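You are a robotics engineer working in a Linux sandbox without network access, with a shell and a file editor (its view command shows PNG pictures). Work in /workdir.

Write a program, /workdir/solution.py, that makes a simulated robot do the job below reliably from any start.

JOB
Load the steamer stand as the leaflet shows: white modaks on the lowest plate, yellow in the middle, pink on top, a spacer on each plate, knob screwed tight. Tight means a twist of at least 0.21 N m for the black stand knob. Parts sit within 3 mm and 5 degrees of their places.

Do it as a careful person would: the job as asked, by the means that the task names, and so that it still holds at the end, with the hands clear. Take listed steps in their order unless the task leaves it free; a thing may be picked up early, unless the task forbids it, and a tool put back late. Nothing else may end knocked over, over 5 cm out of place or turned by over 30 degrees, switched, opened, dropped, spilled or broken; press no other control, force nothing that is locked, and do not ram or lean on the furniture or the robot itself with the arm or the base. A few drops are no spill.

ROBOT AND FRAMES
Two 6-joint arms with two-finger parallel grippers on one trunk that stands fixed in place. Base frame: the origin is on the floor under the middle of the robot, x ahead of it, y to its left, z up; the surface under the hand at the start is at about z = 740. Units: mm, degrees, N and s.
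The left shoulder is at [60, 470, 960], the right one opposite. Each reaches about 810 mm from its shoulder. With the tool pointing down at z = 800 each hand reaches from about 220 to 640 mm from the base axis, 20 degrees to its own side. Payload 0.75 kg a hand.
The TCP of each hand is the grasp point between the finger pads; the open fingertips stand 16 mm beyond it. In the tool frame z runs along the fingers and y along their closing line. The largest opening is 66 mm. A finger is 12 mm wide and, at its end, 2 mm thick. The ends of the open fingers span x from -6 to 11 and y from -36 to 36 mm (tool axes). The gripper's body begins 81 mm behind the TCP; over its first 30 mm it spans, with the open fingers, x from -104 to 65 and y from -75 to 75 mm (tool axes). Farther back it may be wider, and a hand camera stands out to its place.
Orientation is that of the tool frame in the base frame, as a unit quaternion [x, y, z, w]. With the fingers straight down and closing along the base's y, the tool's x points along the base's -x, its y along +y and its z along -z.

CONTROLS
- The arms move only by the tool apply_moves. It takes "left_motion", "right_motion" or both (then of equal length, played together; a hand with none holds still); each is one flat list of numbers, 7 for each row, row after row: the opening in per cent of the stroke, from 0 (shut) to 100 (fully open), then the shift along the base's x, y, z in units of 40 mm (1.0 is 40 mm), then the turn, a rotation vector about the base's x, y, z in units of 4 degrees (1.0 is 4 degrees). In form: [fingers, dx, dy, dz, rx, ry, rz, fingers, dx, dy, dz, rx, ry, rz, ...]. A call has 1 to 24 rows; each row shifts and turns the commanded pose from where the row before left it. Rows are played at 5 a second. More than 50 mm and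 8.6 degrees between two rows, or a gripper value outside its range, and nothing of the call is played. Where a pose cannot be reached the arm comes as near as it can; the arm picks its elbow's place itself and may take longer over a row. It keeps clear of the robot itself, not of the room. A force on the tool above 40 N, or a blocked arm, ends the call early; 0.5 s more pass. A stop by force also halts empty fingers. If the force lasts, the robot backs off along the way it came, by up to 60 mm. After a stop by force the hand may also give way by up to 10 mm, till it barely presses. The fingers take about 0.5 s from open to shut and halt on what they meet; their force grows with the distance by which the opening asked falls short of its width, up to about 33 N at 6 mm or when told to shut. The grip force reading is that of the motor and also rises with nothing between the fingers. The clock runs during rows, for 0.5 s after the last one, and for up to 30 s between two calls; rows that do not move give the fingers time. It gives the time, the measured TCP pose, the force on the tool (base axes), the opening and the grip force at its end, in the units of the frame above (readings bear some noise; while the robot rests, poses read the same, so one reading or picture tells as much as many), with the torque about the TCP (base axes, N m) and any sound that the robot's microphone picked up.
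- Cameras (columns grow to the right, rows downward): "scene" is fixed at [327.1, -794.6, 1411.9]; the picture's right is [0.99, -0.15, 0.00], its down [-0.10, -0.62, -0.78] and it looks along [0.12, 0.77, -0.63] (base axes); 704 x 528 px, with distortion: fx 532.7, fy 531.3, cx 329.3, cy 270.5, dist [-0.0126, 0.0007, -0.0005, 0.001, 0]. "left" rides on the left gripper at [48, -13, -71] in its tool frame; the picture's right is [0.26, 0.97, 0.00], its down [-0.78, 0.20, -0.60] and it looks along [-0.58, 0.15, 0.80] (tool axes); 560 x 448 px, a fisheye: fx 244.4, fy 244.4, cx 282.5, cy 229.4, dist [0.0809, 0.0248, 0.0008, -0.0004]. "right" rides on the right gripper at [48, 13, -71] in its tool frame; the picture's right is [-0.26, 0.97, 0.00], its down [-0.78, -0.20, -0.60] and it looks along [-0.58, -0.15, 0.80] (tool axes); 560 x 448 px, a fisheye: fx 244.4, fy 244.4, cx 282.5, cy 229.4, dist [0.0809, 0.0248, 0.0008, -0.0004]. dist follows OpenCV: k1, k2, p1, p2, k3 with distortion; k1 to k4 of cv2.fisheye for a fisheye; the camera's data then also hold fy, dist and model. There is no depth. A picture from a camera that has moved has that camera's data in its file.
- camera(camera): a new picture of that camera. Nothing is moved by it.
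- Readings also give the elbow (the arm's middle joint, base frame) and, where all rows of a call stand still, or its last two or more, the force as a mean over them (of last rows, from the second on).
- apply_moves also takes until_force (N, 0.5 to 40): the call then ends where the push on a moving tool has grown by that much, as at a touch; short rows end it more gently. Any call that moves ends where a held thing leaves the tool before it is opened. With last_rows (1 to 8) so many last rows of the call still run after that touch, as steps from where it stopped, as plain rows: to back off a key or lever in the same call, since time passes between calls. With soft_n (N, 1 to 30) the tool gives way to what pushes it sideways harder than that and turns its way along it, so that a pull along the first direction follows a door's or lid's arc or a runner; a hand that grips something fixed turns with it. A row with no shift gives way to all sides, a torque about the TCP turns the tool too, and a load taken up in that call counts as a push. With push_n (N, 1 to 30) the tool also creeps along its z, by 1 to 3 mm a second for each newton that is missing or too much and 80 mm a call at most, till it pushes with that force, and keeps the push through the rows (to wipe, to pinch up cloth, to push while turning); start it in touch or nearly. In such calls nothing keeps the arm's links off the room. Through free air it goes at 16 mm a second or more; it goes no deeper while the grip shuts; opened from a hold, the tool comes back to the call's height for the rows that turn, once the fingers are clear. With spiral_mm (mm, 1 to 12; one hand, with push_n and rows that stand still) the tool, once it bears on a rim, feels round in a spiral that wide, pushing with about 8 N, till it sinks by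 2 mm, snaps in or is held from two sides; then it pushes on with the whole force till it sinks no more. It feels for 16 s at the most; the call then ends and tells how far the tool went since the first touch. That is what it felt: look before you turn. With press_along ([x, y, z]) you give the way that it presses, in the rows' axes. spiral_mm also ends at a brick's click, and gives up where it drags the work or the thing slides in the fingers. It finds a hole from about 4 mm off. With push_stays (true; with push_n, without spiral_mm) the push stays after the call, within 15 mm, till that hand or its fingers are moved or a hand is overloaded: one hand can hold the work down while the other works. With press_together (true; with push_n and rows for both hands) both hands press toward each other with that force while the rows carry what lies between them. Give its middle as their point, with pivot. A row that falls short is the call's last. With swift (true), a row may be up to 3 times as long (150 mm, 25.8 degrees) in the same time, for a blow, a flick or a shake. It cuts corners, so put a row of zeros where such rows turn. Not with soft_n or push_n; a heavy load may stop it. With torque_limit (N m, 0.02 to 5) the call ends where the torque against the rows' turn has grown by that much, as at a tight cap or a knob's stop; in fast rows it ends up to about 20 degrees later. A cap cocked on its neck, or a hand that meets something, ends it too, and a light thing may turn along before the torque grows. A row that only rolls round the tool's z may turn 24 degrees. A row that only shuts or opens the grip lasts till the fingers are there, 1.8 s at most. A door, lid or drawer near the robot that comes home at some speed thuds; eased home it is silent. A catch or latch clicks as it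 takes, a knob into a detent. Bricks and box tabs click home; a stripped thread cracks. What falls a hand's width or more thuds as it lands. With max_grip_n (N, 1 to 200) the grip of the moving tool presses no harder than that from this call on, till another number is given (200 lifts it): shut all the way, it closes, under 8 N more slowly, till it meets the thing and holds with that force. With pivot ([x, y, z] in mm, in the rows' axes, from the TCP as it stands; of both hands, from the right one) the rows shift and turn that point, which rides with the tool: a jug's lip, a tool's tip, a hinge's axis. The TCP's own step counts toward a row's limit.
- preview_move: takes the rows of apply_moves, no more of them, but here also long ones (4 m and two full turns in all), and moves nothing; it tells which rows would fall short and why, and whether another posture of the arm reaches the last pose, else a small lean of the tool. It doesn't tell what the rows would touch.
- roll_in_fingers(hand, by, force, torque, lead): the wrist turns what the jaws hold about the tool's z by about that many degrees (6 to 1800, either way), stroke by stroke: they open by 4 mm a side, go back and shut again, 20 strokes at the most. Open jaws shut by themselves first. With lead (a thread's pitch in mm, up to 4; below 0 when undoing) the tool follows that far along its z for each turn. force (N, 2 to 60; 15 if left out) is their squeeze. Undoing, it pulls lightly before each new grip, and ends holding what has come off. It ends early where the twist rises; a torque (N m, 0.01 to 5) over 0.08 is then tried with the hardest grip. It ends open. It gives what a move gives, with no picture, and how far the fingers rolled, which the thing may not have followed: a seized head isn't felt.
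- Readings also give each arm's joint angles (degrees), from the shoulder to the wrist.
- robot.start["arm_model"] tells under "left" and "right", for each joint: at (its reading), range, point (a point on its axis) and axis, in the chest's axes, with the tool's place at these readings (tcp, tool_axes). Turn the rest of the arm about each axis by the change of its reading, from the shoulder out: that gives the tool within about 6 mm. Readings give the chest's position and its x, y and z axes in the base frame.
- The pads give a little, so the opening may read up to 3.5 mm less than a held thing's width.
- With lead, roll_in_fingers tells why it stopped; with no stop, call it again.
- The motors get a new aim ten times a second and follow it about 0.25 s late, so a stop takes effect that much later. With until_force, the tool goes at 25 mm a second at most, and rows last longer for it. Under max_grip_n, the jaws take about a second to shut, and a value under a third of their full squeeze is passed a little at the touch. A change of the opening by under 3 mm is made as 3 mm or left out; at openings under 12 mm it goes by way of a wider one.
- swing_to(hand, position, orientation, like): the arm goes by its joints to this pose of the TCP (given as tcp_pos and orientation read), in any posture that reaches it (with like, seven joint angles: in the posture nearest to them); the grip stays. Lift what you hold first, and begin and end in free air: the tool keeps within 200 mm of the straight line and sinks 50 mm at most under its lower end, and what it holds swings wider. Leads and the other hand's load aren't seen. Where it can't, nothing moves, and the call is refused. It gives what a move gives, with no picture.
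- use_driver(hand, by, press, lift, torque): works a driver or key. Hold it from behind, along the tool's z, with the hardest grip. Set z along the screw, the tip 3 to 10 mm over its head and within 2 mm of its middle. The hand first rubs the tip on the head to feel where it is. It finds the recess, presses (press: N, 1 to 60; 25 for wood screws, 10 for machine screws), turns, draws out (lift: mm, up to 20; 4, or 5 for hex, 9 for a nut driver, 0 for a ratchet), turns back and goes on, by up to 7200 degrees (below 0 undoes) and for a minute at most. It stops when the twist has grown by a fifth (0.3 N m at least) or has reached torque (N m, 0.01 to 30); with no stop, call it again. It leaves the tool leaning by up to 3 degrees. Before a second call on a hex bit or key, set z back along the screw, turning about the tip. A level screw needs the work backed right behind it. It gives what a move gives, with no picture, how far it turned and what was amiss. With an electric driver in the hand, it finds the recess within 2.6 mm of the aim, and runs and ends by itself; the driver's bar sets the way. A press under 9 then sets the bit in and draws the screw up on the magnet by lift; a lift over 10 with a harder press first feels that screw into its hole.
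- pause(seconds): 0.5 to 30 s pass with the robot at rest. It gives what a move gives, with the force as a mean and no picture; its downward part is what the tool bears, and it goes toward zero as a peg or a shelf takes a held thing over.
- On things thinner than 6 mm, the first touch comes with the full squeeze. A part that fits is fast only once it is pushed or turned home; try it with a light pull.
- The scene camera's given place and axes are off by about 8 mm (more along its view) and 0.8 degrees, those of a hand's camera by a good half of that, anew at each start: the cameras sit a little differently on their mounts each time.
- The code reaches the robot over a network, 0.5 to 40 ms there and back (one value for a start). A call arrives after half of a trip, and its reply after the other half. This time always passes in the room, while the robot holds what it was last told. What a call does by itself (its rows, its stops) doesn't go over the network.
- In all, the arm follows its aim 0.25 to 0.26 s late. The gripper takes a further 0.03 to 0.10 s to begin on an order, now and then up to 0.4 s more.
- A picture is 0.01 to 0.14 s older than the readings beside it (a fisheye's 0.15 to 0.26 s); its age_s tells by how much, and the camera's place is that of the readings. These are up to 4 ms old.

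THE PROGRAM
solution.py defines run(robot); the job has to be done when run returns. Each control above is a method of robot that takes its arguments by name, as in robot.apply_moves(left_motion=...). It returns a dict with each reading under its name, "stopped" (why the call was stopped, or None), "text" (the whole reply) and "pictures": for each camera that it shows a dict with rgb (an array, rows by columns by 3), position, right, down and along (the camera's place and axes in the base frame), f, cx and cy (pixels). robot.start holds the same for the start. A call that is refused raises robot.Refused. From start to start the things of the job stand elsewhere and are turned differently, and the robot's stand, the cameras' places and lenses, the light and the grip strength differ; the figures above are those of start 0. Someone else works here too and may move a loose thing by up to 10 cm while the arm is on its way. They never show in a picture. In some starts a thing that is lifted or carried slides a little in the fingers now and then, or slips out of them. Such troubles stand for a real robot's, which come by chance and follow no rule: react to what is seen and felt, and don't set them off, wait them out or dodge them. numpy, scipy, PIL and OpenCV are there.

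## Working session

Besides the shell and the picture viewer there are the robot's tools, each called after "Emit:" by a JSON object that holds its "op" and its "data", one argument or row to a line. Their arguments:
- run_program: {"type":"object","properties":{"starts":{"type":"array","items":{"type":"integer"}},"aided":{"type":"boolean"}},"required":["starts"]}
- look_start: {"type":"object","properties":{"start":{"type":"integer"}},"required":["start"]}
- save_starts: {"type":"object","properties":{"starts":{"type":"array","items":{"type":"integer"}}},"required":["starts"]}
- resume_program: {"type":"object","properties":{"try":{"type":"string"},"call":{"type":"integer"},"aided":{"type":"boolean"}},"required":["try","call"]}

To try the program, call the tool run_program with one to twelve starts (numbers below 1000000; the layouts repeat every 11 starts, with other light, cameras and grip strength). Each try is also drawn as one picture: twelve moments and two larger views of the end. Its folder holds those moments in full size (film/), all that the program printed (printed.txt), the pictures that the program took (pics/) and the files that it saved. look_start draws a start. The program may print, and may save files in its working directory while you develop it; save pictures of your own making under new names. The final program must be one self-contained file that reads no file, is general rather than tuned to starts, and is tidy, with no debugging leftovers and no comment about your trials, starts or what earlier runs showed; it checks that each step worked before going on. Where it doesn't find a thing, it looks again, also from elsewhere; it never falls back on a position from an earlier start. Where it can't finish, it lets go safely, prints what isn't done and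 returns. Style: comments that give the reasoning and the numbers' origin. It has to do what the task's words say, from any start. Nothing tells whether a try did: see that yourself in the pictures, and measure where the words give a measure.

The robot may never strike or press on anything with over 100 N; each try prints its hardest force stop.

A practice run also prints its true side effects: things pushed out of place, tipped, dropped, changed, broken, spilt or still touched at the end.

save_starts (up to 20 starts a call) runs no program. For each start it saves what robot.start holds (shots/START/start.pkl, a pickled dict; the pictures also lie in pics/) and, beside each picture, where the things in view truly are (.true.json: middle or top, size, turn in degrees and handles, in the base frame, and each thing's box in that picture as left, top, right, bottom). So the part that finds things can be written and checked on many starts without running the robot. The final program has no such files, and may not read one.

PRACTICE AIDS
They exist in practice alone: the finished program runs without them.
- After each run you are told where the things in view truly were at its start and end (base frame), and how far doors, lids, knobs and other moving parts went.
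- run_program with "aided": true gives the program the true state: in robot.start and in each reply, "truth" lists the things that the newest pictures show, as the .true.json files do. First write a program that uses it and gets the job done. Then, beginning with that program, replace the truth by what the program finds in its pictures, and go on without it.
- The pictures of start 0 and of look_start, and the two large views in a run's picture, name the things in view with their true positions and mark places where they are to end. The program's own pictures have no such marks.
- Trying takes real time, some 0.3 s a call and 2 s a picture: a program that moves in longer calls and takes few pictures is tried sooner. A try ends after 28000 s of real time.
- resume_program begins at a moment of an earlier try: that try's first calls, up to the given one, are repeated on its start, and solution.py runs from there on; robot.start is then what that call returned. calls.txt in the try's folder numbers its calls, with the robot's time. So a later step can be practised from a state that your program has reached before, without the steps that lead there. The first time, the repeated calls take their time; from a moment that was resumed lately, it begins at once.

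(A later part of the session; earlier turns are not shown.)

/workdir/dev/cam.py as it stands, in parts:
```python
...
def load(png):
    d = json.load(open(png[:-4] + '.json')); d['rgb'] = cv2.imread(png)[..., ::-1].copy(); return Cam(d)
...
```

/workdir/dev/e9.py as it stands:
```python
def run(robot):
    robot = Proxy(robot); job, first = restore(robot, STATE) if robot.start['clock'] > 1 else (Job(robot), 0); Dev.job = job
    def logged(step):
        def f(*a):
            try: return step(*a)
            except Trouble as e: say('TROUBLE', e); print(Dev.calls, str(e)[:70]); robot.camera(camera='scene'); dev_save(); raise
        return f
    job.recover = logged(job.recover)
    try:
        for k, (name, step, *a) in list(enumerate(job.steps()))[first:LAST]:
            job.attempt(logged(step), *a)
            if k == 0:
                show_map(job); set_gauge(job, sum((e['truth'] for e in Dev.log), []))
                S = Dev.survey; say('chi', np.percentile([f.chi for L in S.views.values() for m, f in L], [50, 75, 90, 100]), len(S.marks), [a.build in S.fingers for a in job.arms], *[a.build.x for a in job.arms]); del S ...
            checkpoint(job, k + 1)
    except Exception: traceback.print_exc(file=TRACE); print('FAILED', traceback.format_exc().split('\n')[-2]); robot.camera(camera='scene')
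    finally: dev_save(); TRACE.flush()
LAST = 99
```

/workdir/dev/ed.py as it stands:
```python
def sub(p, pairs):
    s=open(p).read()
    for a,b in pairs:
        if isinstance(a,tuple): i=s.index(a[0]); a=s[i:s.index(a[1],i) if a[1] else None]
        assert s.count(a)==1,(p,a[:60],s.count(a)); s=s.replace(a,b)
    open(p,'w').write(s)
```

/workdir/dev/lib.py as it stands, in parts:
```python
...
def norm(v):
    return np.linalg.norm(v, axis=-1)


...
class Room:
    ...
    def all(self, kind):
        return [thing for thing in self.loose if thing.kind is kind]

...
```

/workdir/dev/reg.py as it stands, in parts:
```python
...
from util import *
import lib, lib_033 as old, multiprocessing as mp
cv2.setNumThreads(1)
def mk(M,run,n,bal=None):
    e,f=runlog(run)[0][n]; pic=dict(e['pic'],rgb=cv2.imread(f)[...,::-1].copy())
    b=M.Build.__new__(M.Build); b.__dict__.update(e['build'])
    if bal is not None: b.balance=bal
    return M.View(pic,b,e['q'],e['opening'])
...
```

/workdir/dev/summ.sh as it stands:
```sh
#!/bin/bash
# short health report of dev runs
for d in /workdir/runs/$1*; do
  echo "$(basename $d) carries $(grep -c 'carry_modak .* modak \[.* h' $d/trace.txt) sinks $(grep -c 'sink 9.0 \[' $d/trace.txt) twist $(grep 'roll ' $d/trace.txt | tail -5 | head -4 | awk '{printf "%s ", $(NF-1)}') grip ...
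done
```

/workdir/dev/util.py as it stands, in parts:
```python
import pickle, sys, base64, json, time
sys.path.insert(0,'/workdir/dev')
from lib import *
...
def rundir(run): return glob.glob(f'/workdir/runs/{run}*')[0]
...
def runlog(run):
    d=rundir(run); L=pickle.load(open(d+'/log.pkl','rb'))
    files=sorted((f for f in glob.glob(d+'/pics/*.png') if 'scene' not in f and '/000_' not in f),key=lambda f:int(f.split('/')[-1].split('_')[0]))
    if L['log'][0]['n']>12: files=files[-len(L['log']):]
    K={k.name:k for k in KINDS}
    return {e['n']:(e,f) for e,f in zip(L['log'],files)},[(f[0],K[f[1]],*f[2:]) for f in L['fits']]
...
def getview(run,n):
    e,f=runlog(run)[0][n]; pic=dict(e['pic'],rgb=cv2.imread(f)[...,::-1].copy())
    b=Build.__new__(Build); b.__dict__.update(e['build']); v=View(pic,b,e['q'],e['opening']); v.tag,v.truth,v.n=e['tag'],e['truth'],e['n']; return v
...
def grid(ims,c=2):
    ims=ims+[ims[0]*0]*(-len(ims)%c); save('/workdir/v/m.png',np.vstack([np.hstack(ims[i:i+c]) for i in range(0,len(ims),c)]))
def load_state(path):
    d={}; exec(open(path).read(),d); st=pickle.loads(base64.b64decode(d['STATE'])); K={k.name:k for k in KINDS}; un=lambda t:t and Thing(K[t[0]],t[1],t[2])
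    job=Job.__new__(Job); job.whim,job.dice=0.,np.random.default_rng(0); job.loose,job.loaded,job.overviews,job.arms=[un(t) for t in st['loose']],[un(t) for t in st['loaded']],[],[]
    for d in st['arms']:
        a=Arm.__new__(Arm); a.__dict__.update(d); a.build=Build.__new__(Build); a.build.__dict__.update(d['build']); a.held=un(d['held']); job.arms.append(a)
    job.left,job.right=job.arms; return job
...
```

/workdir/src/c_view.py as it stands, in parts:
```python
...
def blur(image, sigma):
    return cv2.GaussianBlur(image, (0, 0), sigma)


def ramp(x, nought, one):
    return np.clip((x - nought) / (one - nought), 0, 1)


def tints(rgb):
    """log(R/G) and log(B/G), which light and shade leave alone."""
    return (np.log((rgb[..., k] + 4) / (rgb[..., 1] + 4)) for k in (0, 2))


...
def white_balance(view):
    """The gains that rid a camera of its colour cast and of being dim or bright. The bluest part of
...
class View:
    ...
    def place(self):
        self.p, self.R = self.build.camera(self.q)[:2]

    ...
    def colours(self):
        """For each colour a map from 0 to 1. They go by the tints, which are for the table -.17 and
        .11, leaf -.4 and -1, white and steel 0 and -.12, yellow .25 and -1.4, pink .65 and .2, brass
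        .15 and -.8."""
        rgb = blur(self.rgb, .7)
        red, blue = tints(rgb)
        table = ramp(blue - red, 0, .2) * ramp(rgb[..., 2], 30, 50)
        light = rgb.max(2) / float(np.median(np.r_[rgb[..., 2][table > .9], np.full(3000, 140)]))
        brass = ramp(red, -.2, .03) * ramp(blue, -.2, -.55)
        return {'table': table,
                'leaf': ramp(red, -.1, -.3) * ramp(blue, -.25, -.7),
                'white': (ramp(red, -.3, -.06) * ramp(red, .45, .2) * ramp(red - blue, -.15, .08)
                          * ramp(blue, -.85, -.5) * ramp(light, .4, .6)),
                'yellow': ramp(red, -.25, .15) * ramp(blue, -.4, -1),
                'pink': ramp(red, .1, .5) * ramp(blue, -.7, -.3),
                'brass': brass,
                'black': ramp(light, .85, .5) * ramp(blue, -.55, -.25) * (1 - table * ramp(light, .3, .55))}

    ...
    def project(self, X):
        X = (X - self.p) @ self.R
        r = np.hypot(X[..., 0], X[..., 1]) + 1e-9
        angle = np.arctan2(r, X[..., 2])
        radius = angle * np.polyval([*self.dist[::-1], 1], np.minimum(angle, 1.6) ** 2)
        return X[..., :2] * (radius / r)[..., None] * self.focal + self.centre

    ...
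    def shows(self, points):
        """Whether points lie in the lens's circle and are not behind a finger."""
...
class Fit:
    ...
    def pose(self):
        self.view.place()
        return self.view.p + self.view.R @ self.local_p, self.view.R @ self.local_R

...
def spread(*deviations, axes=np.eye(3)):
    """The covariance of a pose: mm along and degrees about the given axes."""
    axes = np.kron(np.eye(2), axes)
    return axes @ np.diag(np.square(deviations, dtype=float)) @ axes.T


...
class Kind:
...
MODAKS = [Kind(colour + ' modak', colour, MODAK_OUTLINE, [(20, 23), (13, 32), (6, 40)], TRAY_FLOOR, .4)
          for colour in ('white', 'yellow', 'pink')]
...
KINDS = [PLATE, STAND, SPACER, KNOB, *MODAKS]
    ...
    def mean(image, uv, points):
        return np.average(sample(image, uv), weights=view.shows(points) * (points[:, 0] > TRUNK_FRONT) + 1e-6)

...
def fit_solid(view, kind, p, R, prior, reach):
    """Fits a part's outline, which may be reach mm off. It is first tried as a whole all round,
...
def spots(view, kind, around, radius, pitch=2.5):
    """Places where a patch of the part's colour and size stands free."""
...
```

View /workdir/v/m.png

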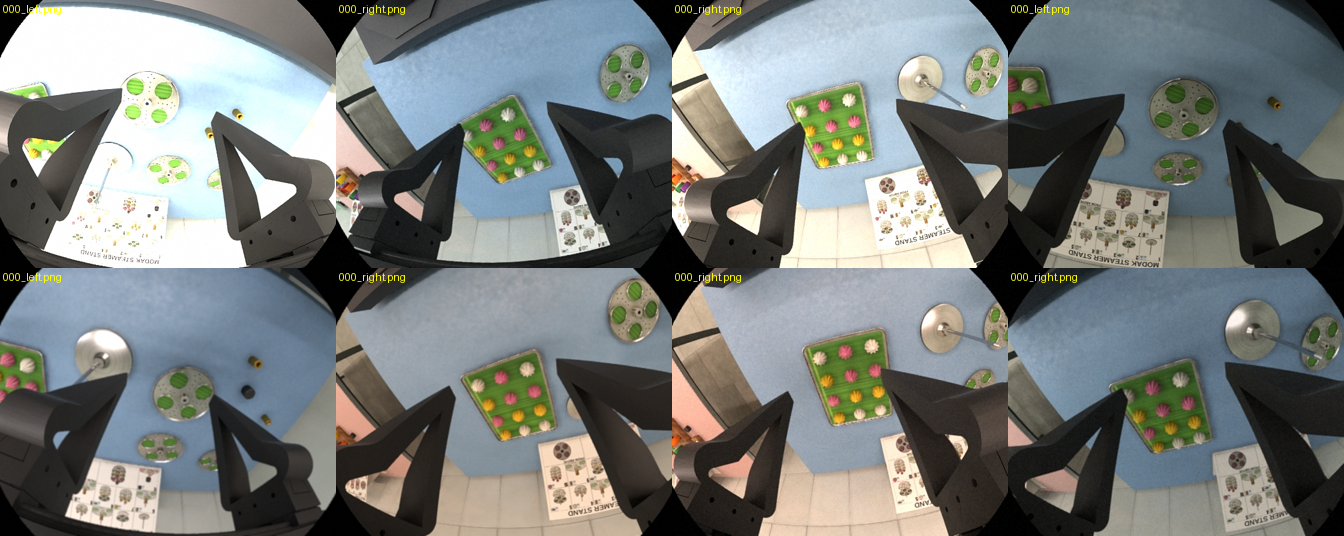

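Emit:
{"op": "run_program", "data": {
  "starts": [129,156,115,149,101,120]
}}

```text
start 129: the program ran to its end; ended at 1740 s after 878 calls; force stops 0; side effects: none; picture: runs/040_start129/film.png
truly, at the start (base frame, mm): steamer stand foot middle [621.0, -119.0, 840.0], turned 1.0 degrees; steamer plate middle [392.0, -23.0, 750.0], turned -89.0 degrees; brass spacer middle [447.0, 168.0, 756.0], turned 138.0 degrees; white modak middle [457.0, -507.0, 764.0], turned -4.0 degrees; white modak middle [426.0, -366.0, 764.0], turned -78.0 degrees; white modak middle [637.0, -320.0, 764.0], turned -105.0 degrees; white modak middle [652.0, -390.0, 764.0], turned -68.0 degrees; steamer plate middle [647.0, 86.0, 750.0], turned -58.0 degrees; brass spacer middle [519.0, 255.0, 756.0], turned 109.0 degrees; yellow modak middle [668.0, -460.0, 764.0], turned -31.0 degrees; yellow modak middle [582.0, -406.0, 764.0], turned -179.0 degrees; yellow modak middle [527.0, -491.0, 764.0], turned 107.0 degrees; yellow modak middle [566.0, -335.0, 764.0], turned 144.0 degrees; steamer plate middle [653.0, 331.0, 750.0], turned -93.0 degrees; brass spacer middle [370.0, 227.0, 756.0], turned -160.0 degrees; pink modak middle [496.0, -351.0, 764.0], turned 33.0 degrees
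truly, at the end (base frame, mm): steamer stand foot middle [311.0, -14.0, 840.0], turned 25.0 degrees; steamer plate middle [311.0, -14.0, 832.0], turned -122.0 degrees; white modak middle [267.0, -34.0, 794.0], turned 90.0 degrees; white modak middle [332.0, -60.0, 794.0], turned -58.0 degrees; steamer plate middle [311.0, -14.0, 884.0], turned -123.0 degrees; brass spacer middle [311.0, -14.0, 910.0], turned 73.0 degrees; yellow modak middle [261.0, -25.0, 846.0], turned -150.0 degrees; yellow modak middle [360.0, -5.0, 846.0], turned 110.0 degrees; yellow modak middle [321.0, -63.0, 846.0], turned -160.0 degrees; steamer plate middle [311.0, -14.0, 780.0], turned 160.0 degrees; pink modak middle [301.0, 36.0, 897.0], turned -90.0 degrees; pink modak middle [263.0, -23.0, 897.0], turned 88.0 degrees; pink modak middle [360.0, -5.0, 897.0], turned 110.0 degrees; pink modak middle [321.0, -62.0, 897.0], turned 55.0 degrees; black stand knob middle [311.0, -14.0, 939.0], turned -153.0 degrees; steel tray with a banana leaf middle [547.0, -413.0, 744.0], turned -78.0 degrees
281 the plate is not in the fingers as it should be
399 the yellow modak is not where it was
694 the rod is not where it was

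start 156: the program ran to its end; ended at 1050 s after 500 calls; force stops 0; side effects: none; picture: runs/040_start156/film.png
truly, at the start (base frame, mm): steamer stand foot middle [448.0, -66.0, 840.0], turned 160.0 degrees; steamer plate middle [458.0, 172.0, 750.0], turned -87.0 degrees; brass spacer middle [407.0, 404.0, 756.0], turned 109.0 degrees; white modak middle [450.0, -427.0, 764.0], turned -18.0 degrees; white modak middle [455.0, -283.0, 764.0], turned -92.0 degrees; white modak middle [671.0, -290.0, 764.0], turned -119.0 degrees; white modak middle [668.0, -362.0, 764.0], turned -82.0 degrees; steamer plate middle [689.0, 114.0, 750.0], turned -75.0 degrees; brass spacer middle [520.0, 390.0, 756.0], turned -3.0 degrees; yellow modak middle [666.0, -434.0, 764.0], turned -45.0 degrees; yellow modak middle [596.0, -359.0, 764.0], turned 167.0 degrees; yellow modak middle [522.0, -429.0, 764.0], turned 93.0 degrees; yellow modak middle [599.0, -287.0, 764.0], turned 130.0 degrees; steamer plate middle [758.0, 330.0, 750.0], turned -79.0 degrees; brass spacer middle [462.0, 327.0, 756.0], turned -130.0 degrees; pink modak middle [527.0, -285.0, 764.0], turned 19.0 degrees
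truly, at the end (base frame, mm): steamer stand foot middle [314.0, -18.0, 840.0], turned 152.0 degrees; steamer plate middle [314.0, -18.0, 780.0], turned 151.0 degrees; brass spacer middle [407.0, 404.0, 756.0], turned 109.0 degrees; white modak middle [450.0, -427.0, 764.0], turned -18.0 degrees; white modak middle [455.0, -283.0, 764.0], turned -92.0 degrees; white modak middle [671.0, -290.0, 764.0], turned -119.0 degrees; white modak middle [668.0, -362.0, 764.0], turned -82.0 degrees; steamer plate middle [689.0, 114.0, 750.0], turned -75.0 degrees; brass spacer middle [520.0, 390.0, 756.0], turned -3.0 degrees; yellow modak middle [666.0, -434.0, 764.0], turned -45.0 degrees; yellow modak middle [596.0, -359.0, 764.0], turned 167.0 degrees; yellow modak middle [522.0, -429.0, 764.0], turned 93.0 degrees; yellow modak middle [599.0, -287.0, 764.0], turned 130.0 degrees; steamer plate middle [758.0, 330.0, 750.0], turned -79.0 degrees; brass spacer middle [315.0, -19.0, 806.0], turned 87.0 degrees; pink modak middle [527.0, -285.0, 764.0], turned 19.0 degrees
165 no white modak is in sight
202 no white modak is in sight
239 no white modak is in sight
276 no white modak is in sight
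313 no white modak is in sight
350 no white modak is in sight
387 no white modak is in sight
424 no white modak is in sight
461 no white modak is in sight
498 no white modak is in sight
FAILED <run_path>.Trouble: no white modak is in sight

start 115: the program ran to its end; ended at 1630 s after 808 calls; force stops 0; side effects: none; picture: runs/040_start115/film.png
truly, at the start (base frame, mm): steamer stand foot middle [453.0, 35.0, 840.0], turned -114.0 degrees; steamer plate middle [513.0, 245.0, 750.0], turned -105.0 degrees; brass spacer middle [528.0, 527.0, 756.0], turned -122.0 degrees; white modak middle [474.0, -321.0, 764.0], turned -23.0 degrees; white modak middle [492.0, -178.0, 764.0], turned -97.0 degrees; white modak middle [706.0, -205.0, 764.0], turned -124.0 degrees; white modak middle [697.0, -277.0, 764.0], turned -87.0 degrees; steamer plate middle [737.0, 226.0, 750.0], turned -72.0 degrees; brass spacer middle [535.0, 377.0, 756.0], turned -67.0 degrees; yellow modak middle [688.0, -348.0, 764.0], turned -50.0 degrees; yellow modak middle [626.0, -268.0, 764.0], turned 162.0 degrees; yellow modak middle [545.0, -330.0, 764.0], turned 88.0 degrees; yellow modak middle [635.0, -196.0, 764.0], turned 125.0 degrees; steamer plate middle [773.0, 467.0, 750.0], turned -37.0 degrees; brass spacer middle [374.0, 381.0, 756.0], turned 3.0 degrees; pink modak middle [564.0, -187.0, 764.0], turned 14.0 degrees
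truly, at the end (base frame, mm): steamer stand foot middle [312.0, -23.0, 840.0], turned -134.0 degrees; steamer plate middle [312.0, -24.0, 780.0], turned 161.0 degrees; brass spacer middle [312.0, -23.0, 910.0], turned -178.0 degrees; white modak middle [267.0, -46.0, 794.0], turned 127.0 degrees; white modak middle [333.0, -68.0, 794.0], turned 20.0 degrees; steamer plate middle [311.0, -24.0, 832.0], turned -125.0 degrees; yellow modak middle [361.0, -14.0, 846.0], turned 70.0 degrees; yellow modak middle [319.0, -73.0, 846.0], turned -134.0 degrees; yellow modak middle [262.0, -32.0, 846.0], turned -142.0 degrees; steamer plate middle [312.0, -23.0, 884.0], turned -125.0 degrees; pink modak middle [302.0, 25.0, 897.0], turned 62.0 degrees; pink modak middle [262.0, -32.0, 897.0], turned 127.0 degrees; pink modak middle [321.0, -72.0, 897.0], turned 149.0 degrees; pink modak middle [360.0, -14.0, 897.0], turned 101.0 degrees; black stand knob middle [312.0, -23.0, 939.0], turned -170.0 degrees; steel tray with a banana leaf middle [590.0, -263.0, 744.0], turned -97.0 degrees
274 the plate is not where it was

start 149: the program ran to its end; ended at 1639 s after 816 calls; force stops 0; side effects: none; picture: runs/040_start149/film.png
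truly, at the start (base frame, mm): steamer stand foot middle [646.0, -109.0, 840.0], turned 93.0 degrees; steamer plate middle [388.0, 36.0, 750.0], turned 47.0 degrees; brass spacer middle [370.0, 220.0, 756.0], turned -30.0 degrees; white modak middle [488.0, -421.0, 764.0], turned -12.0 degrees; white modak middle [478.0, -277.0, 764.0], turned -86.0 degrees; white modak middle [694.0, -263.0, 764.0], turned -113.0 degrees; white modak middle [698.0, -334.0, 764.0], turned -76.0 degrees; steamer plate middle [680.0, 85.0, 750.0], turned -70.0 degrees; brass spacer middle [417.0, 232.0, 756.0], turned -122.0 degrees; yellow modak middle [703.0, -406.0, 764.0], turned -39.0 degrees; yellow modak middle [627.0, -339.0, 764.0], turned 173.0 degrees; yellow modak middle [560.0, -416.0, 764.0], turned 99.0 degrees; yellow modak middle [622.0, -267.0, 764.0], turned 136.0 degrees; steamer plate middle [696.0, 284.0, 750.0], turned -54.0 degrees; pink modak middle [550.0, -272.0, 764.0], turned 25.0 degrees; pink modak middle [555.0, -344.0, 764.0], turned 62.0 degrees
truly, at the end (base frame, mm): steamer stand foot middle [310.0, -14.0, 840.0], turned 122.0 degrees; steamer plate middle [311.0, -14.0, 780.0], turned -118.0 degrees; white modak middle [263.0, -28.0, 794.0], turned -175.0 degrees; white modak middle [324.0, -61.0, 794.0], turned -14.0 degrees; steamer plate middle [311.0, -13.0, 884.0], turned -122.0 degrees; yellow modak middle [320.0, -64.0, 846.0], turned -169.0 degrees; yellow modak middle [262.0, -24.0, 846.0], turned -76.0 degrees; yellow modak middle [361.0, -4.0, 846.0], turned -82.0 degrees; steamer plate middle [311.0, -14.0, 832.0], turned -123.0 degrees; brass spacer middle [310.0, -13.0, 910.0], turned 138.0 degrees; pink modak middle [360.0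, -2.0, 897.0], turned -107.0 degrees; pink modak middle [262.0, -24.0, 897.0], turned 108.0 degrees; pink modak middle [300.0, 36.0, 897.0], turned -73.0 degrees; pink modak middle [321.0, -62.0, 897.0], turned 40.0 degrees; black stand knob middle [310.0, -14.0, 939.0], turned 36.0 degrees; steel tray with a banana leaf middle [591.0, -342.0, 744.0], turned -86.0 degrees
558 the pink modak is not where it was

start 101: the program ran to its end; ended at 1588 s after 789 calls; force stops 0; side effects: none; picture: runs/040_start101/film.png
truly, at the start (base frame, mm): steamer stand foot middle [448.0, -66.0, 840.0], turned 160.0 degrees; steamer plate middle [458.0, 172.0, 750.0], turned -87.0 degrees; brass spacer middle [407.0, 404.0, 756.0], turned 109.0 degrees; white modak middle [450.0, -427.0, 764.0], turned -18.0 degrees; white modak middle [455.0, -283.0, 764.0], turned -92.0 degrees; white modak middle [671.0, -290.0, 764.0], turned -119.0 degrees; white modak middle [668.0, -362.0, 764.0], turned -82.0 degrees; steamer plate middle [689.0, 114.0, 750.0], turned -75.0 degrees; brass spacer middle [520.0, 390.0, 756.0], turned -3.0 degrees; yellow modak middle [666.0, -434.0, 764.0], turned -45.0 degrees; yellow modak middle [596.0, -359.0, 764.0], turned 167.0 degrees; yellow modak middle [522.0, -429.0, 764.0], turned 93.0 degrees; yellow modak middle [599.0, -287.0, 764.0], turned 130.0 degrees; steamer plate middle [758.0, 330.0, 750.0], turned -79.0 degrees; brass spacer middle [462.0, 327.0, 756.0], turned -130.0 degrees; pink modak middle [527.0, -285.0, 764.0], turned 19.0 degrees
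truly, at the end (base frame, mm): steamer stand foot middle [313.0, -23.0, 840.0], turned 153.0 degrees; steamer plate middle [313.0, -24.0, 780.0], turned 151.0 degrees; white modak middle [266.0, -37.0, 794.0], turned 52.0 degrees; white modak middle [327.0, -74.0, 794.0], turned 28.0 degrees; steamer plate middle [313.0, -23.0, 884.0], turned -121.0 degrees; brass spacer middle [313.0, -23.0, 910.0], turned -39.0 degrees; yellow modak middle [266.0, -36.0, 846.0], turned 40.0 degrees; yellow modak middle [326.0, -72.0, 846.0], turned 166.0 degrees; steamer plate middle [313.0, -23.0, 832.0], turned 150.0 degrees; pink modak middle [265.0, -35.0, 897.0], turned 19.0 degrees; pink modak middle [362.0, -12.0, 897.0], turned -148.0 degrees; pink modak middle [325.0, -72.0, 897.0], turned -124.0 degrees; pink modak middle [300.0, 25.0, 897.0], turned -154.0 degrees; black stand knob middle [313.0, -23.0, 939.0], turned -119.0 degrees; steel tray with a banana leaf middle [561.0, -358.0, 744.0], turned -92.0 degrees

start 120: the program ran to its end; ended at 1583 s after 811 calls; force stops 0; side effects: none; picture: runs/040_start120/film.png
truly, at the start (base frame, mm): steamer stand foot middle [391.0, -32.0, 840.0], turned 78.0 degrees; steamer plate middle [457.0, 196.0, 750.0], turned -83.0 degrees; brass spacer middle [506.0, 377.0, 756.0], turned -31.0 degrees; white modak middle [465.0, -369.0, 764.0], turned -14.0 degrees; white modak middle [462.0, -225.0, 764.0], turned -88.0 degrees; white modak middle [677.0, -220.0, 764.0], turned -115.0 degrees; white modak middle [679.0, -292.0, 764.0], turned -78.0 degrees; steamer plate middle [687.0, 168.0, 750.0], turned -81.0 degrees; brass spacer middle [481.0, 427.0, 756.0], turned -110.0 degrees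; yellow modak middle [681.0, -363.0, 764.0], turned -41.0 degrees; yellow modak middle [607.0, -293.0, 764.0], turned 171.0 degrees; yellow modak middle [537.0, -367.0, 764.0], turned 97.0 degrees; yellow modak middle [605.0, -221.0, 764.0], turned 134.0 degrees; steamer plate middle [682.0, 405.0, 750.0], turned -36.0 degrees; brass spacer middle [310.0, 202.0, 756.0], turned -57.0 degrees; pink modak middle [533.0, -223.0, 764.0], turned 23.0 degrees
truly, at the end (base frame, mm): steamer stand foot middle [315.0, -25.0, 840.0], turned 69.0 degrees; steamer plate middle [315.0, -25.0, 780.0], turned 150.0 degrees; brass spacer middle [315.0, -25.0, 910.0], turned -2.0 degrees; white modak middle [267.0, -38.0, 794.0], turned -6.0 degrees; white modak middle [329.0, -72.0, 794.0], turned -14.0 degrees; steamer plate middle [314.0, -25.0, 832.0], turned -123.0 degrees; yellow modak middle [324.0, -76.0, 846.0], turned -171.0 degrees; yellow modak middle [265.0, -35.0, 846.0], turned -150.0 degrees; yellow modak middle [363.0, -15.0, 846.0], turned -86.0 degrees; steamer plate middle [315.0, -25.0, 884.0], turned -32.0 degrees; pink modak middle [326.0, -73.0, 897.0], turned 22.0 degrees; pink modak middle [267.0, -36.0, 897.0], turned 36.0 degrees; pink modak middle [303.0, 23.0, 897.0], turned -82.0 degrees; pink modak middle [364.0, -12.0, 897.0], turned 122.0 degrees; black stand knob middle [315.0, -25.0, 939.0], turned 64.0 degrees; steel tray with a banana leaf middle [571.0, -294.0, 744.0], turned -88.0 degrees
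89 the plate is not in the fingers as it should be
239 the white modak is not where it was
```

```bash
cd /workdir && dev/summ.sh 040; cat > dev/u5.py <<'E'
import sys; sys.path.insert(0,'/workdir/dev')
from util import *
ims=[]
for run,side in ('040_start156','right'),('040_start129','left'):
    L,F=runlog(run); ns=[n for n in L if L[n][0]['side']==side and L[n][0]['tag'].startswith('overview')]
    n=ns[1] if side=='right' else ns[-2]; v=getview(run,n); print(n,v.build.balance)
    raw=(v.rgb/v.build.balance).round().clip(0,255).astype(np.uint8)
    ims+=[raw,np.repeat(v.colours['white'][...,None]*255,3,2).astype(np.uint8),np.repeat(v.colours['table'][...,None]*255,3,2).astype(np.uint8)]
    for p in spots(v,MODAKS[0],v.p,400):
        g=fit_solid(v,MODAKS[0],p,np.eye(3),spread(10,10,1,.1,.1,.1),14); uv=v.project(p+MODAKS[0].middle).astype(int)
        print(p.round(),g and np.array([g.seen,g.share,g.free,g.fill]),raw[uv[1]-2:uv[1]+3,uv[0]-2:uv[0]+3].mean((0,1)))
grid([cv2.resize(i,(448,358)) for i in ims],3)
E
python3 dev/u5.py
```

```text
040_start101 carries 39 sinks 7 twist 0.42 0.43 0.48 0.57  grip 33.4 knob 7.0 -0.3  worst 2.9 nofit 1 !! 0
040_start115 carries 39 sinks 7 twist 0.12 0.29 0.45 0.45  grip 27.3 knob 7.0 -0.1  worst 2.8 nofit 4 !! 0
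040_start120 carries 40 sinks 7 twist 0.33 0.22 0.44 0.49  grip 33.4 knob 6.6 -0.8  worst 2.4 nofit 3 !! 0
040_start129 carries 43 sinks 7 twist 0.39 0.38 0.50 0.54  grip 32.8 knob 8.2 0.1  worst 2.3 nofit 2 !! 0
040_start149 carries 37 sinks 7 twist 0.37 0.43 0.48 0.54  grip 33.3 knob 6.2 -1.5  worst 1.8 nofit 2 !! 0
040_start156 carries 0 sinks 2 twist  grip 21.9 knob  worst 0.0 nofit 0 !! 0
22 [0.54 0.59 0.61]
[ 657. -361.  745.] [1.   0.72 0.76 0.8 ] [242.16 229.16 192.28]
[ 547. -701.  745.] [1.   0.28 0.26 0.86] [156.24 140.92 118.28]
[ 677. -698.  745.] [1.   0.14 0.26 0.87] [146.48 130.4  106.84]
[ 657. -293.  745.] [0.8  0.73 0.83 0.75] [243.24 230.56 195.6 ]
[ 457. -426.  745.] [0.44 0.75 0.86 0.92] [242.96 220.36 183.88]
705 [0.57 0.58 0.6 ]
[825.  76. 745.] [1.   0.42 0.4  0.75] [251.36 244.36 197.32]
```

View /workdir/v/m.png

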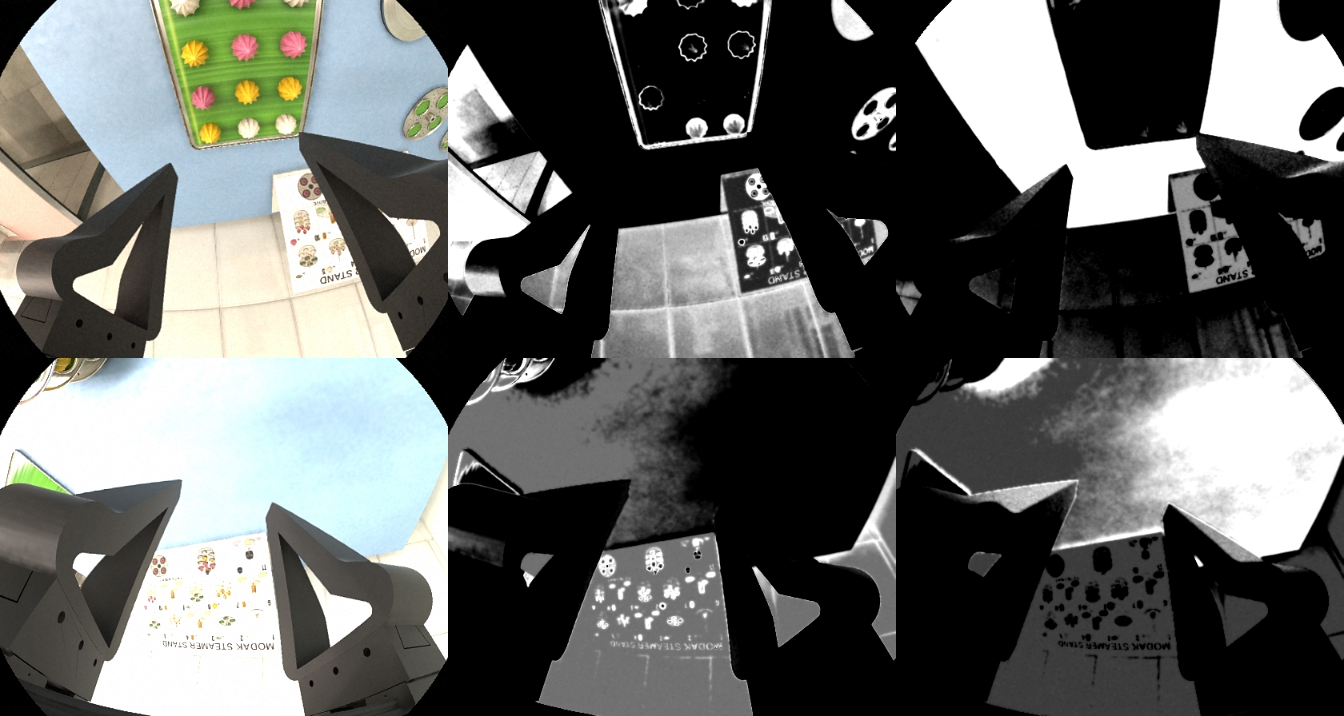

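```bash
cd /workdir && cp dev/lib.py dev/lib_040.py && python3 - <<'E'
import sys; sys.path.insert(0,'dev')
from ed import sub
sub('src/c_view.py',[('''.15 and -.8."""
        rgb = blur(self.rgb, .7)
        red, blue = tints(rgb)
''','''.15 and -.8. Where the red is burnt out, there is more of it than the picture shows."""
        rgb = blur(self.rgb, .7)
        red, blue = tints(rgb)
        red += ramp(rgb[..., 0] / self.build.balance[0], 235, 250) * np.maximum(.2 - red, 0)
''')])
E
./build.sh dev/z_dev.py dev/e9.py; python3 dev/u5.py; sed -i 's/lib_033 as old/lib_040 as old/; s/v=mk(M,run,f\[0\],bal\[L\[f\[0\]\]\[0\]\[.side.\]\] if M is lib else None)/v=mk(M,run,f[0],bal[L[f[0]][0]["side"]])/; s/v=mk(M,run,n,bal\[L\[n\]\[0\]\[.side.\]\] if M is lib else None)/v=mk(M,run,n,bal[L[n][0]["side"]])/' dev/reg.py; timeout 550 python3 dev/reg.py 040_start156 040_start129 030_start33 032_start49 028_start22 040_start101 | grep -v "lost \[\] won \[\] big \[\]"
```

```text
22 [0.54 0.59 0.61]
[ 669. -358.  745.] [1.   0.81 0.76 1.  ] [252.44 250.44 224.08]
[ 669. -286.  745.] [0.81 0.83 0.84 1.  ] [254.52 254.68 235.6 ]
[ 547. -701.  745.] [1.   0.28 0.26 0.86] [156.24 140.92 118.28]
[ 677. -698.  745.] [1.   0.14 0.26 0.87] [146.48 130.4  106.84]
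[ 819. -288.  745.] [1.   0.34 0.42 1.  ] [253.72 248.84 232.44]
[ 457. -426.  745.] [0.44 0.71 0.86 1.  ] [242.96 220.36 183.88]
705 [0.57 0.58 0.6 ]
[817. 103. 745.] [0.64 0.37 0.29 1.  ] [251.2  238.76 235.92]
[490. 176. 745.] None [247.48 254.76 254.72]
[437.  71. 745.] None [254.76 254.72 254.48]
040_start156 detect [29  1 22  5  5  0  0] [29  7 22  5 21 23  0]
040_start129 detect [27  4 22  1 27 16 12] [27  4 21  1 29 16 12]
030_start33 detect [33  6 35 17 16  8  2] [33  6 35 17 16  8  2]
032_start49 detect [19  5 14  7 13 14 13] [19  5 14  7 13 14 13]
028_start22 detect [27  4 29 13 20 11  9] [27  5 29 13 21 11  9]
040_start101 detect [25  2 24  6 29 25 23] [25  7 24  6 30 26 23]
```

```bash
cd /workdir && cat > dev/u6.py <<'E'
import sys; sys.path.insert(0,'/workdir/dev')
from util import *
for run in sys.argv[1:]:
    L,F=runlog(run); ns=[n for n in L if L[n][0]['side']=='right' and L[n][0]['tag'].startswith('overview')][:4]
    for k in MODAKS:
        rows=[]
        for n in ns:
            v=getview(run,n); raw=(v.rgb/v.build.balance)
            for p in spots(v,k,v.p,400):
                g=fit_solid(v,k,p,np.eye(3),spread(10,10,1,.1,.1,.1),14)
                if not g or g.seen<.7 or g.free<.5 or p[1]>-100: continue
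                uv=v.project(g.pose()[0]+k.middle).astype(int); P=raw[uv[1]-3:uv[1]+4,uv[0]-3:uv[0]+4]; r,b=tints(P*v.build.balance)
                rows.append([g.share,g.free,g.fill,*P.mean((0,1)),r.mean(),b.mean()])
        rows=np.array(rows); print(run[4:],k.colour,len(rows),'fill',np.sort(rows[:,2])[[0,len(rows)//2]],'share',np.sort(rows[:,0])[[0,len(rows)//2]],np.median(rows[:,3:],0))
E
python3 dev/u6.py 040_start156 040_start101 040_start149 034_start52 040_start120
```

```text
start156 white 9 fill [0.25 1.  ] share [0.2  0.78] [253.02 252.14 235.37  -0.07  -0.02]
start156 yellow 13 fill [0.93 0.98] share [0.64 0.75] [250.35 223.37  60.53   0.03  -1.25]
start156 pink 11 fill [0.67 0.86] share [0.55 0.67] [250.88 148.86 168.71   0.42   0.16]
start101 white 7 fill [0.62 1.  ] share [0.48 0.77] [243.16 207.69 172.29   0.01  -0.13]
start101 yellow 13 fill [0.96 0.99] share [0.58 0.78] [240.31 172.12  40.78   0.19  -1.36]
start101 pink 11 fill [0.96 0.97] share [0.55 0.72] [237.2  115.02 130.08   0.57   0.16]
start149 white 8 fill [0.83 1.  ] share [0.2  0.77] [220.62 191.05 160.54   0.04  -0.13]
start149 yellow 12 fill [0.97 1.  ] share [0.64 0.75] [211.03 150.84  33.4    0.22  -1.36]
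start149 pink 13 fill [0.99 0.99] share [0.45 0.64] [201.24  94.82 105.57   0.61   0.16]
start52 white 11 fill [0.99 1.  ] share [0.55 0.81] [113.12 106.73  90.9    0.06  -0.15]
start52 yellow 12 fill [0.99 1.  ] share [0.58 0.75] [111.6   86.1   15.53   0.25  -1.69]
start52 pink 9 fill [0.97 0.99] share [0.62 0.7 ] [103.57  52.04  61.1    0.67   0.17]
start120 white 8 fill [1. 1.] share [0.59 0.75] [178.   167.74 147.65   0.06  -0.15]
start120 yellow 13 fill [0.92 1.  ] share [0.59 0.7 ] [175.96 137.94  34.57   0.25  -1.33]
start120 pink 13 fill [0.99 1.  ] share [0.47 0.61] [163.98  85.9  104.12   0.64   0.16]
```

```bash
cd /workdir && python3 - <<'E'
import sys; sys.path.insert(0,'dev')
from ed import sub
sub('src/c_view.py',[("'yellow': ramp(red, -.25, .15) *","'yellow': ramp(red, -.2, .05) *"),("'pink': ramp(red, .1, .5) *","'pink': ramp(red, .15, .38) *")])
E
./build.sh dev/z_dev.py dev/e9.py; cat > dev/u7.py <<'E'
from reg import *
def one(run):
    L,F=runlog(run); bal={}
    job=load_state(rundir(run if '156' not in run else '040_start101')+'/state_1.py')
    for s in 'left','right':
        v=mk(lib,run,[n for n in L if L[n][0]['side']==s][0],np.ones(3)); bal[s]=lib.white_balance(v)
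    rows=[]
    for n in [n for n in L if n<90 and L[n][0]['tag'] in('overview<survey','survey<f')]:
        v=mk(lib,run,n,bal[L[n][0]['side']]); v.build.x=getattr(load_state(rundir(run)+'/state_1.py'),v.build.side).build.x; v.place()
        for k in KINDS[1:]:
            for p in spots(v,k,v.p,400):
                g=fit_solid(v,k,p,np.eye(3),spread(10,10,1,.1,.1,.1),14)
                if not g: continue
                p=g.pose()[0]; t=min(job.loose,key=lambda t:norm((t.p-p)[:2])-t.kind.radius); d=norm((t.p-p)[:2])
                what='true' if t.kind is k and d<20 else t.kind.name if d<.8*(t.kind.radius+k.radius) else 'none'
                rows.append((run,n,k.name,what,g.seen,g.share,g.free,g.fill,*p[:2]))
    return rows
if __name__=='__main__':
    runs=[os.path.basename(d) for d in sorted(glob.glob('/workdir/runs/03[0124]_*')+glob.glob('/workdir/runs/040_*'))]
    with mp.Pool(2) as P: rows=sum(P.map(one,runs),[])
    pickle.dump(rows,open('/workdir/dev/cand.pkl','wb'))
E
cd dev; time timeout 570 python3 u7.py; cat > u8.py <<'E'
import pickle,numpy as np,collections
np.set_printoptions(precision=2,suppress=True,linewidth=200)
rows=pickle.load(open('/workdir/dev/cand.pkl','rb'))
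for k in 'white modak','yellow modak','pink modak','spacer','knob','stand':
    least=(.7,.5,.5,.95) if 'modak' in k else (.6,.27,.7,.9 if k=='stand' else .65)
    R=[r for r in rows if r[2]==k and r[4]>least[0]]; T=np.array([r[4:8] for r in R if r[3]=='true'])
    print(k,len(T),'pass',np.all(T>least,1).mean().round(2),'share',np.percentile(T[:,1],[1,5,25]),'free',np.percentile(T[:,2],[1,5,25]),'fill',np.percentile(T[:,3],[1,5,25]))
    Fa=[r for r in R if r[3] not in('true','plate') and (r[3]!='stand') and r[5]>least[1]-.1 and r[6]>least[2]-.1 and r[7]>least[3]-.2]
    print('   near-false',collections.Counter(r[3] for r in Fa),'passing',[(r[0][4:],r[1],r[3],np.array(r[5:])) for r in Fa if np.all(np.array(r[4:8])>least)][:5],'max fill otherwise passing',sorted([round(r[7],2) for r in Fa if np.all(np.array(r[4:7])>least[:3])])[-6:])
    c=collections.Counter(r[0][4:] for r in R if r[3]=='true' and np.all(np.array(r[4:8])>least)); print('   fewest',c.most_common()[-4:],len(c))
E
python3 u8.py
```

```text
white modak 311 pass 0.98 share [0.52 0.59 0.72] free [0.65 0.73 0.77] fill [0.95 0.99 1.  ]
   near-false Counter({'none': 34}) passing [('start101', 26, 'none', array([   0.84,    1.  ,    1.  ,  453.53, -284.81])), ('start156', 18, 'none', array([   0.91,    0.99,    1.  ,  453.07, -288.16])), ('start156', 20, 'none', array([   0.89,    0.99,    1.  ,  454.86, -287.1 ])), ('start156', 26, 'none', array([   0.8 ,    1.  ,    1.  ,  454.1 , -285.94]))] max fill otherwise passing [np.float64(1.0), np.float64(1.0), np.float64(1.0), np.float64(1.0)]
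   fewest [('start46', 8), ('start61', 8), ('start120', 8), ('start39', 6)] 30
yellow modak 422 pass 0.97 share [0.53 0.59 0.69] free [0.57 0.64 0.86] fill [0.94 0.97 1.  ]
   near-false Counter({'none': 1}) passing [] max fill otherwise passing []
   fewest [('start34', 11), ('start33', 10), ('start40', 10), ('start44', 10)] 30
pink modak 395 pass 0.96 share [0.5  0.56 0.64] free [0.63 0.78 0.93] fill [0.87 0.98 1.  ]
   near-false Counter({'none': 2}) passing [('start40', 18, 'none', array([   0.56,    0.92,    1.  ,  356.82, -217.06]))] max fill otherwise passing [np.float64(1.0)]
   fewest [('start47', 8), ('start44', 6), ('start33', 5), ('start156', 4)] 30
spacer 691 pass 0.97 share [0.28 0.39 0.59] free [0.76 0.86 1.  ] fill [0.64 0.71 0.77]
   near-false Counter({'none': 22}) passing [('start33', 50, 'none', array([  0.42,   0.83,   0.79, 359.65, 314.01])), ('start34', 51, 'none', array([  0.41,   0.88,   0.71, 524.59, 258.32])), ('start34', 51, 'none', array([  0.38,   0.82,   0.71, 470.99, 249.28])), ('start37', 50, 'none', array([  0.3 ,   0.82,   0.75, 428.17, 281.79])), ('start41', 49, 'none', array([  0.42,   0.76,   0.67, 439.17, 139.59]))] max fill otherwise passing [np.float64(0.79), np.float64(0.8), np.float64(0.82), np.float64(0.83), np.float64(0.86), np.float64(0.91)]
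   fewest [('start149', 15), ('start39', 14), ('start42', 14), ('start40', 11)] 30
knob 240 pass 1.0 share [0.45 0.64 0.75] free [0.8  0.91 1.  ] fill [0.92 0.94 0.97]
   near-false Counter({'knob': 1, 'none': 1}) passing [] max fill otherwise passing []
   fewest [('start156', 5), ('start35', 4), ('start52', 3), ('start129', 1)] 30
stand 208 pass 0.98 share [0.57 0.62 0.72] free [0.66 0.87 0.95] fill [0.92 0.97 0.99]
   near-false Counter() passing [] max fill otherwise passing []
   fewest [('start50', 5), ('start43', 4), ('start60', 4), ('start129', 4)] 30
real	1m28.771s
user	2m44.470s
sys	0m2.110s
```

```bash
cd /workdir && python3 dev/u6.py 040_start156 030_start33 | cut -c1-100; python3 - <<'E'
import pickle,numpy as np
np.set_printoptions(precision=2,suppress=True,linewidth=200)
rows=pickle.load(open('/workdir/dev/cand.pkl','rb'))
for r in rows:
    if 'modak' in r[2] and r[3]=='true' and r[4]>.7 and r[7]<.95 : print(r[0][4:],r[1],r[2],np.array(r[4:]))
E
```

```text
start156 white 9 fill [0.25 1.  ] share [0.2  0.78] [253.02 252.14 235.37  -0.07  -0.02]
start156 yellow 13 fill [0.93 0.98] share [0.64 0.75] [250.35 223.37  60.53   0.03  -1.25]
start156 pink 11 fill [0.77 0.94] share [0.55 0.67] [250.88 148.86 168.71   0.42   0.16]
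start33 white 10 fill [1. 1.] share [0.55 0.73] [228.18 222.73 199.66   0.04  -0.12]
start33 yellow 9 fill [0.88 1.  ] share [0.47 0.64] [229.69 190.18  48.73   0.21  -1.35]
start33 pink 5 fill [0.96 0.99] share [0.42 0.59] [212.96 118.8  144.14   0.59   0.18]
start34 18 yellow modak [   1.      0.64    0.8     0.94  653.05 -462.12]
start34 61 white modak [   1.      0.52    0.76    0.92  440.11 -319.85]
start39 52 white modak [   0.95    0.66    0.84    0.94  478.72 -288.49]
start39 58 white modak [   0.84    0.67    0.75    0.94  478.89 -288.67]
start42 62 pink modak [   1.      0.47    0.57    0.65  517.65 -256.51]
start57 20 yellow modak [   1.      0.86    0.8     0.94  660.6  -438.33]
start58 18 yellow modak [   1.      0.77    0.8     0.94  684.77 -364.36]
start101 18 yellow modak [   1.      0.8     0.82    0.94  669.29 -439.83]
start129 60 white modak [   1.      0.56    0.79    0.94  418.94 -369.52]
start156 18 yellow modak [   1.      0.86    0.8     0.94  664.06 -439.99]
start156 18 yellow modak [   1.      0.92    0.95    0.94  597.91 -293.72]
start156 18 pink modak [   1.      0.73    0.92    0.84  592.67 -438.16]
start156 18 pink modak [   1.      0.7     0.97    0.87  525.25 -290.97]
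start156 18 pink modak [   1.      0.67    1.      0.87  522.06 -362.5 ]
start156 18 pink modak [   1.      0.7     1.      0.89  450.34 -359.71]
start156 20 yellow modak [   1.      0.72    0.8     0.94  666.62 -440.02]
start156 20 pink modak [   1.      0.69    0.91    0.9   593.41 -436.46]
start156 20 pink modak [   1.      0.77    1.      0.87  524.43 -362.  ]
start156 20 pink modak [   1.      0.64    1.      0.87  451.96 -358.99]
start156 20 pink modak [   1.      0.72    0.97    0.77  527.57 -289.57]
start156 24 yellow modak [   1.      0.62    0.57    0.94  666.96 -439.81]
start156 24 pink modak [   1.      0.53    1.      0.94  526.36 -288.31]
start156 26 pink modak [   0.84    0.69    1.      0.94  451.57 -358.29]
start156 26 pink modak [   1.      0.72    1.      0.92  526.15 -289.46]
```

```bash
cd /workdir && python3 - <<'E'
import pickle,numpy as np
np.set_printoptions(precision=2,suppress=True,linewidth=200)
rows=pickle.load(open('/workdir/dev/cand.pkl','rb'))
for r in rows:
    if 'modak' in r[2] and r[3] not in ('true','plate','stand') and r[4]>.7 and r[5]>.42 and r[6]>.42 and r[7]>.3 and r[7]<.99: print(r[0][4:],r[1],r[2],r[3],np.array(r[4:]))
E
grep -n -A3 "NO FIT\|TROUBLE" runs/040_start115/trace.txt runs/040_start120/trace.txt runs/040_start129/trace.txt | grep "NO FIT\|TROUBLE" | cut -c10-150; grep roll runs/040_start115/trace.txt | tail -12 | cut -c1-90
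```

```text
start35 60 white modak none [  1.     0.47   0.46   0.99 819.34  91.09]
start36 47 white modak none [  1.     0.47   0.51   0.69 545.26 367.6 ]
start39 12 white modak none [  1.     0.44   0.48   0.98 826.52  84.78]
start39 35 white modak none [  1.     0.52   0.47   0.9  640.76 222.56]
start41 47 white modak none [  1.     0.44   0.51   0.87 572.68  36.03]
start42 30 white modak none [  1.     0.44   0.76   0.74 615.43 174.11]
start42 40 white modak none [   1.      0.42    0.52    0.86  426.26 -222.36]
start46 59 white modak none [  1.     0.42   0.43   0.99 820.81  91.27]
start50 22 white modak none [  1.     0.42   0.43   0.98 820.98 -47.34]
start50 52 white modak none [  1.     0.45   0.48   0.9  642.33 226.25]
start52 49 white modak none [  1.     0.44   0.55   0.83 569.18  40.25]
start58 37 white modak none [  1.     0.45   0.49   0.86 546.67 351.42]
start61 24 white modak none [  1.     0.44   0.42   0.95 817.11 -47.51]
start101 13 white modak none [  1.     0.42   0.48   0.97 823.37  97.05]
start129 13 white modak none [  1.     0.45   0.45   0.99 833.14 102.02]
start115/trace.txt:100:[213 474s]    see_plate<carry_modak plate NO FIT [321.9 -25.  769.8] 
start115/trace.txt:103:[220 485s]    see_plate<carry_modak plate NO FIT [286.4 -35.7 770.5] 
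start115/trace.txt:144:[274 596s]    sight<take plate NO FIT [771.1 470.7 740. ] 
start115/trace.txt:145:[274 596s] TROUBLE the plate is not where it was
start115/trace.txt:249:[441 934s]    see_plate<carry_modak plate NO FIT [313.5 -50.4 821.3] 
start120/trace.txt:24:[89 214s]    check_hold<take plate NO FIT [456.  200.2 787.3] 
start120/trace.txt:25:[89 214s] TROUBLE the plate is not in the fingers as it should be
start120/trace.txt:123:[239 518s]    sight<take white modak NO FIT [ 466.  -220.8  745. ] 
start120/trace.txt:124:[239 518s] TROUBLE the white modak is not where it was
start120/trace.txt:245:[428 889s]    see_plate<carry_modak plate NO FIT [317.1 -34.5 822.5] 
start129/trace.txt:140:[281 617s]    check_hold<enter plate NO FIT [310.4 -17.  961.8] 
start129/trace.txt:141:[281 617s] TROUBLE the plate is not in the fingers as it should be
start129/trace.txt:209:[399 858s]    sight<take yellow modak NO FIT [ 519.4 -494.8  745. ] 
start129/trace.txt:210:[399 858s] TROUBLE the yellow modak is not where it was
start129/trace.txt:403:[694 1411s] TROUBLE the rod is not where it was
[791 1605s]    roll -66 -66.6 [313.4 -22.3 948.1] M 0.22 0.22 31.1
[792 1606s]    roll -62 -62.0 [313.3 -22.3 948.1] M 0.31 0.31 31.1
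[793 1607s]    roll -57 -57.5 [313.3 -22.3 948.1] M 0.34 0.35 31.1
[794 1608s]    roll -53 -53.1 [313.4 -22.2 947.9] M 0.38 0.38 31.1
[795 1609s]    roll -48 -48.7 [313.5 -22.  947.8] M 0.38 0.38 31.1
[796 1611s]    roll -44 -44.4 [313.7 -22.9 947.8] M 0.37 0.37 31.1
[797 1612s]    roll -39 -39.7 [313.7 -22.6 947.8] M 0.22 0.22 30.7
[798 1613s]    roll -35 -34.9 [313.7 -22.8 947.7] M 0.12 0.12 30.0
[799 1614s]    roll -30 -30.4 [313.6 -22.7 947.6] M 0.29 0.29 29.6
[800 1615s]    roll -25 -26.1 [313.8 -22.3 947.6] M 0.45 0.45 29.6
[801 1616s]    roll -21 -21.9 [313.7 -22.4 947.6] M 0.45 0.45 29.6
[802 1618s]    roll -22 -21.8 [313.7 -22.4 947.6] M 0.05 0.05 29.6
```

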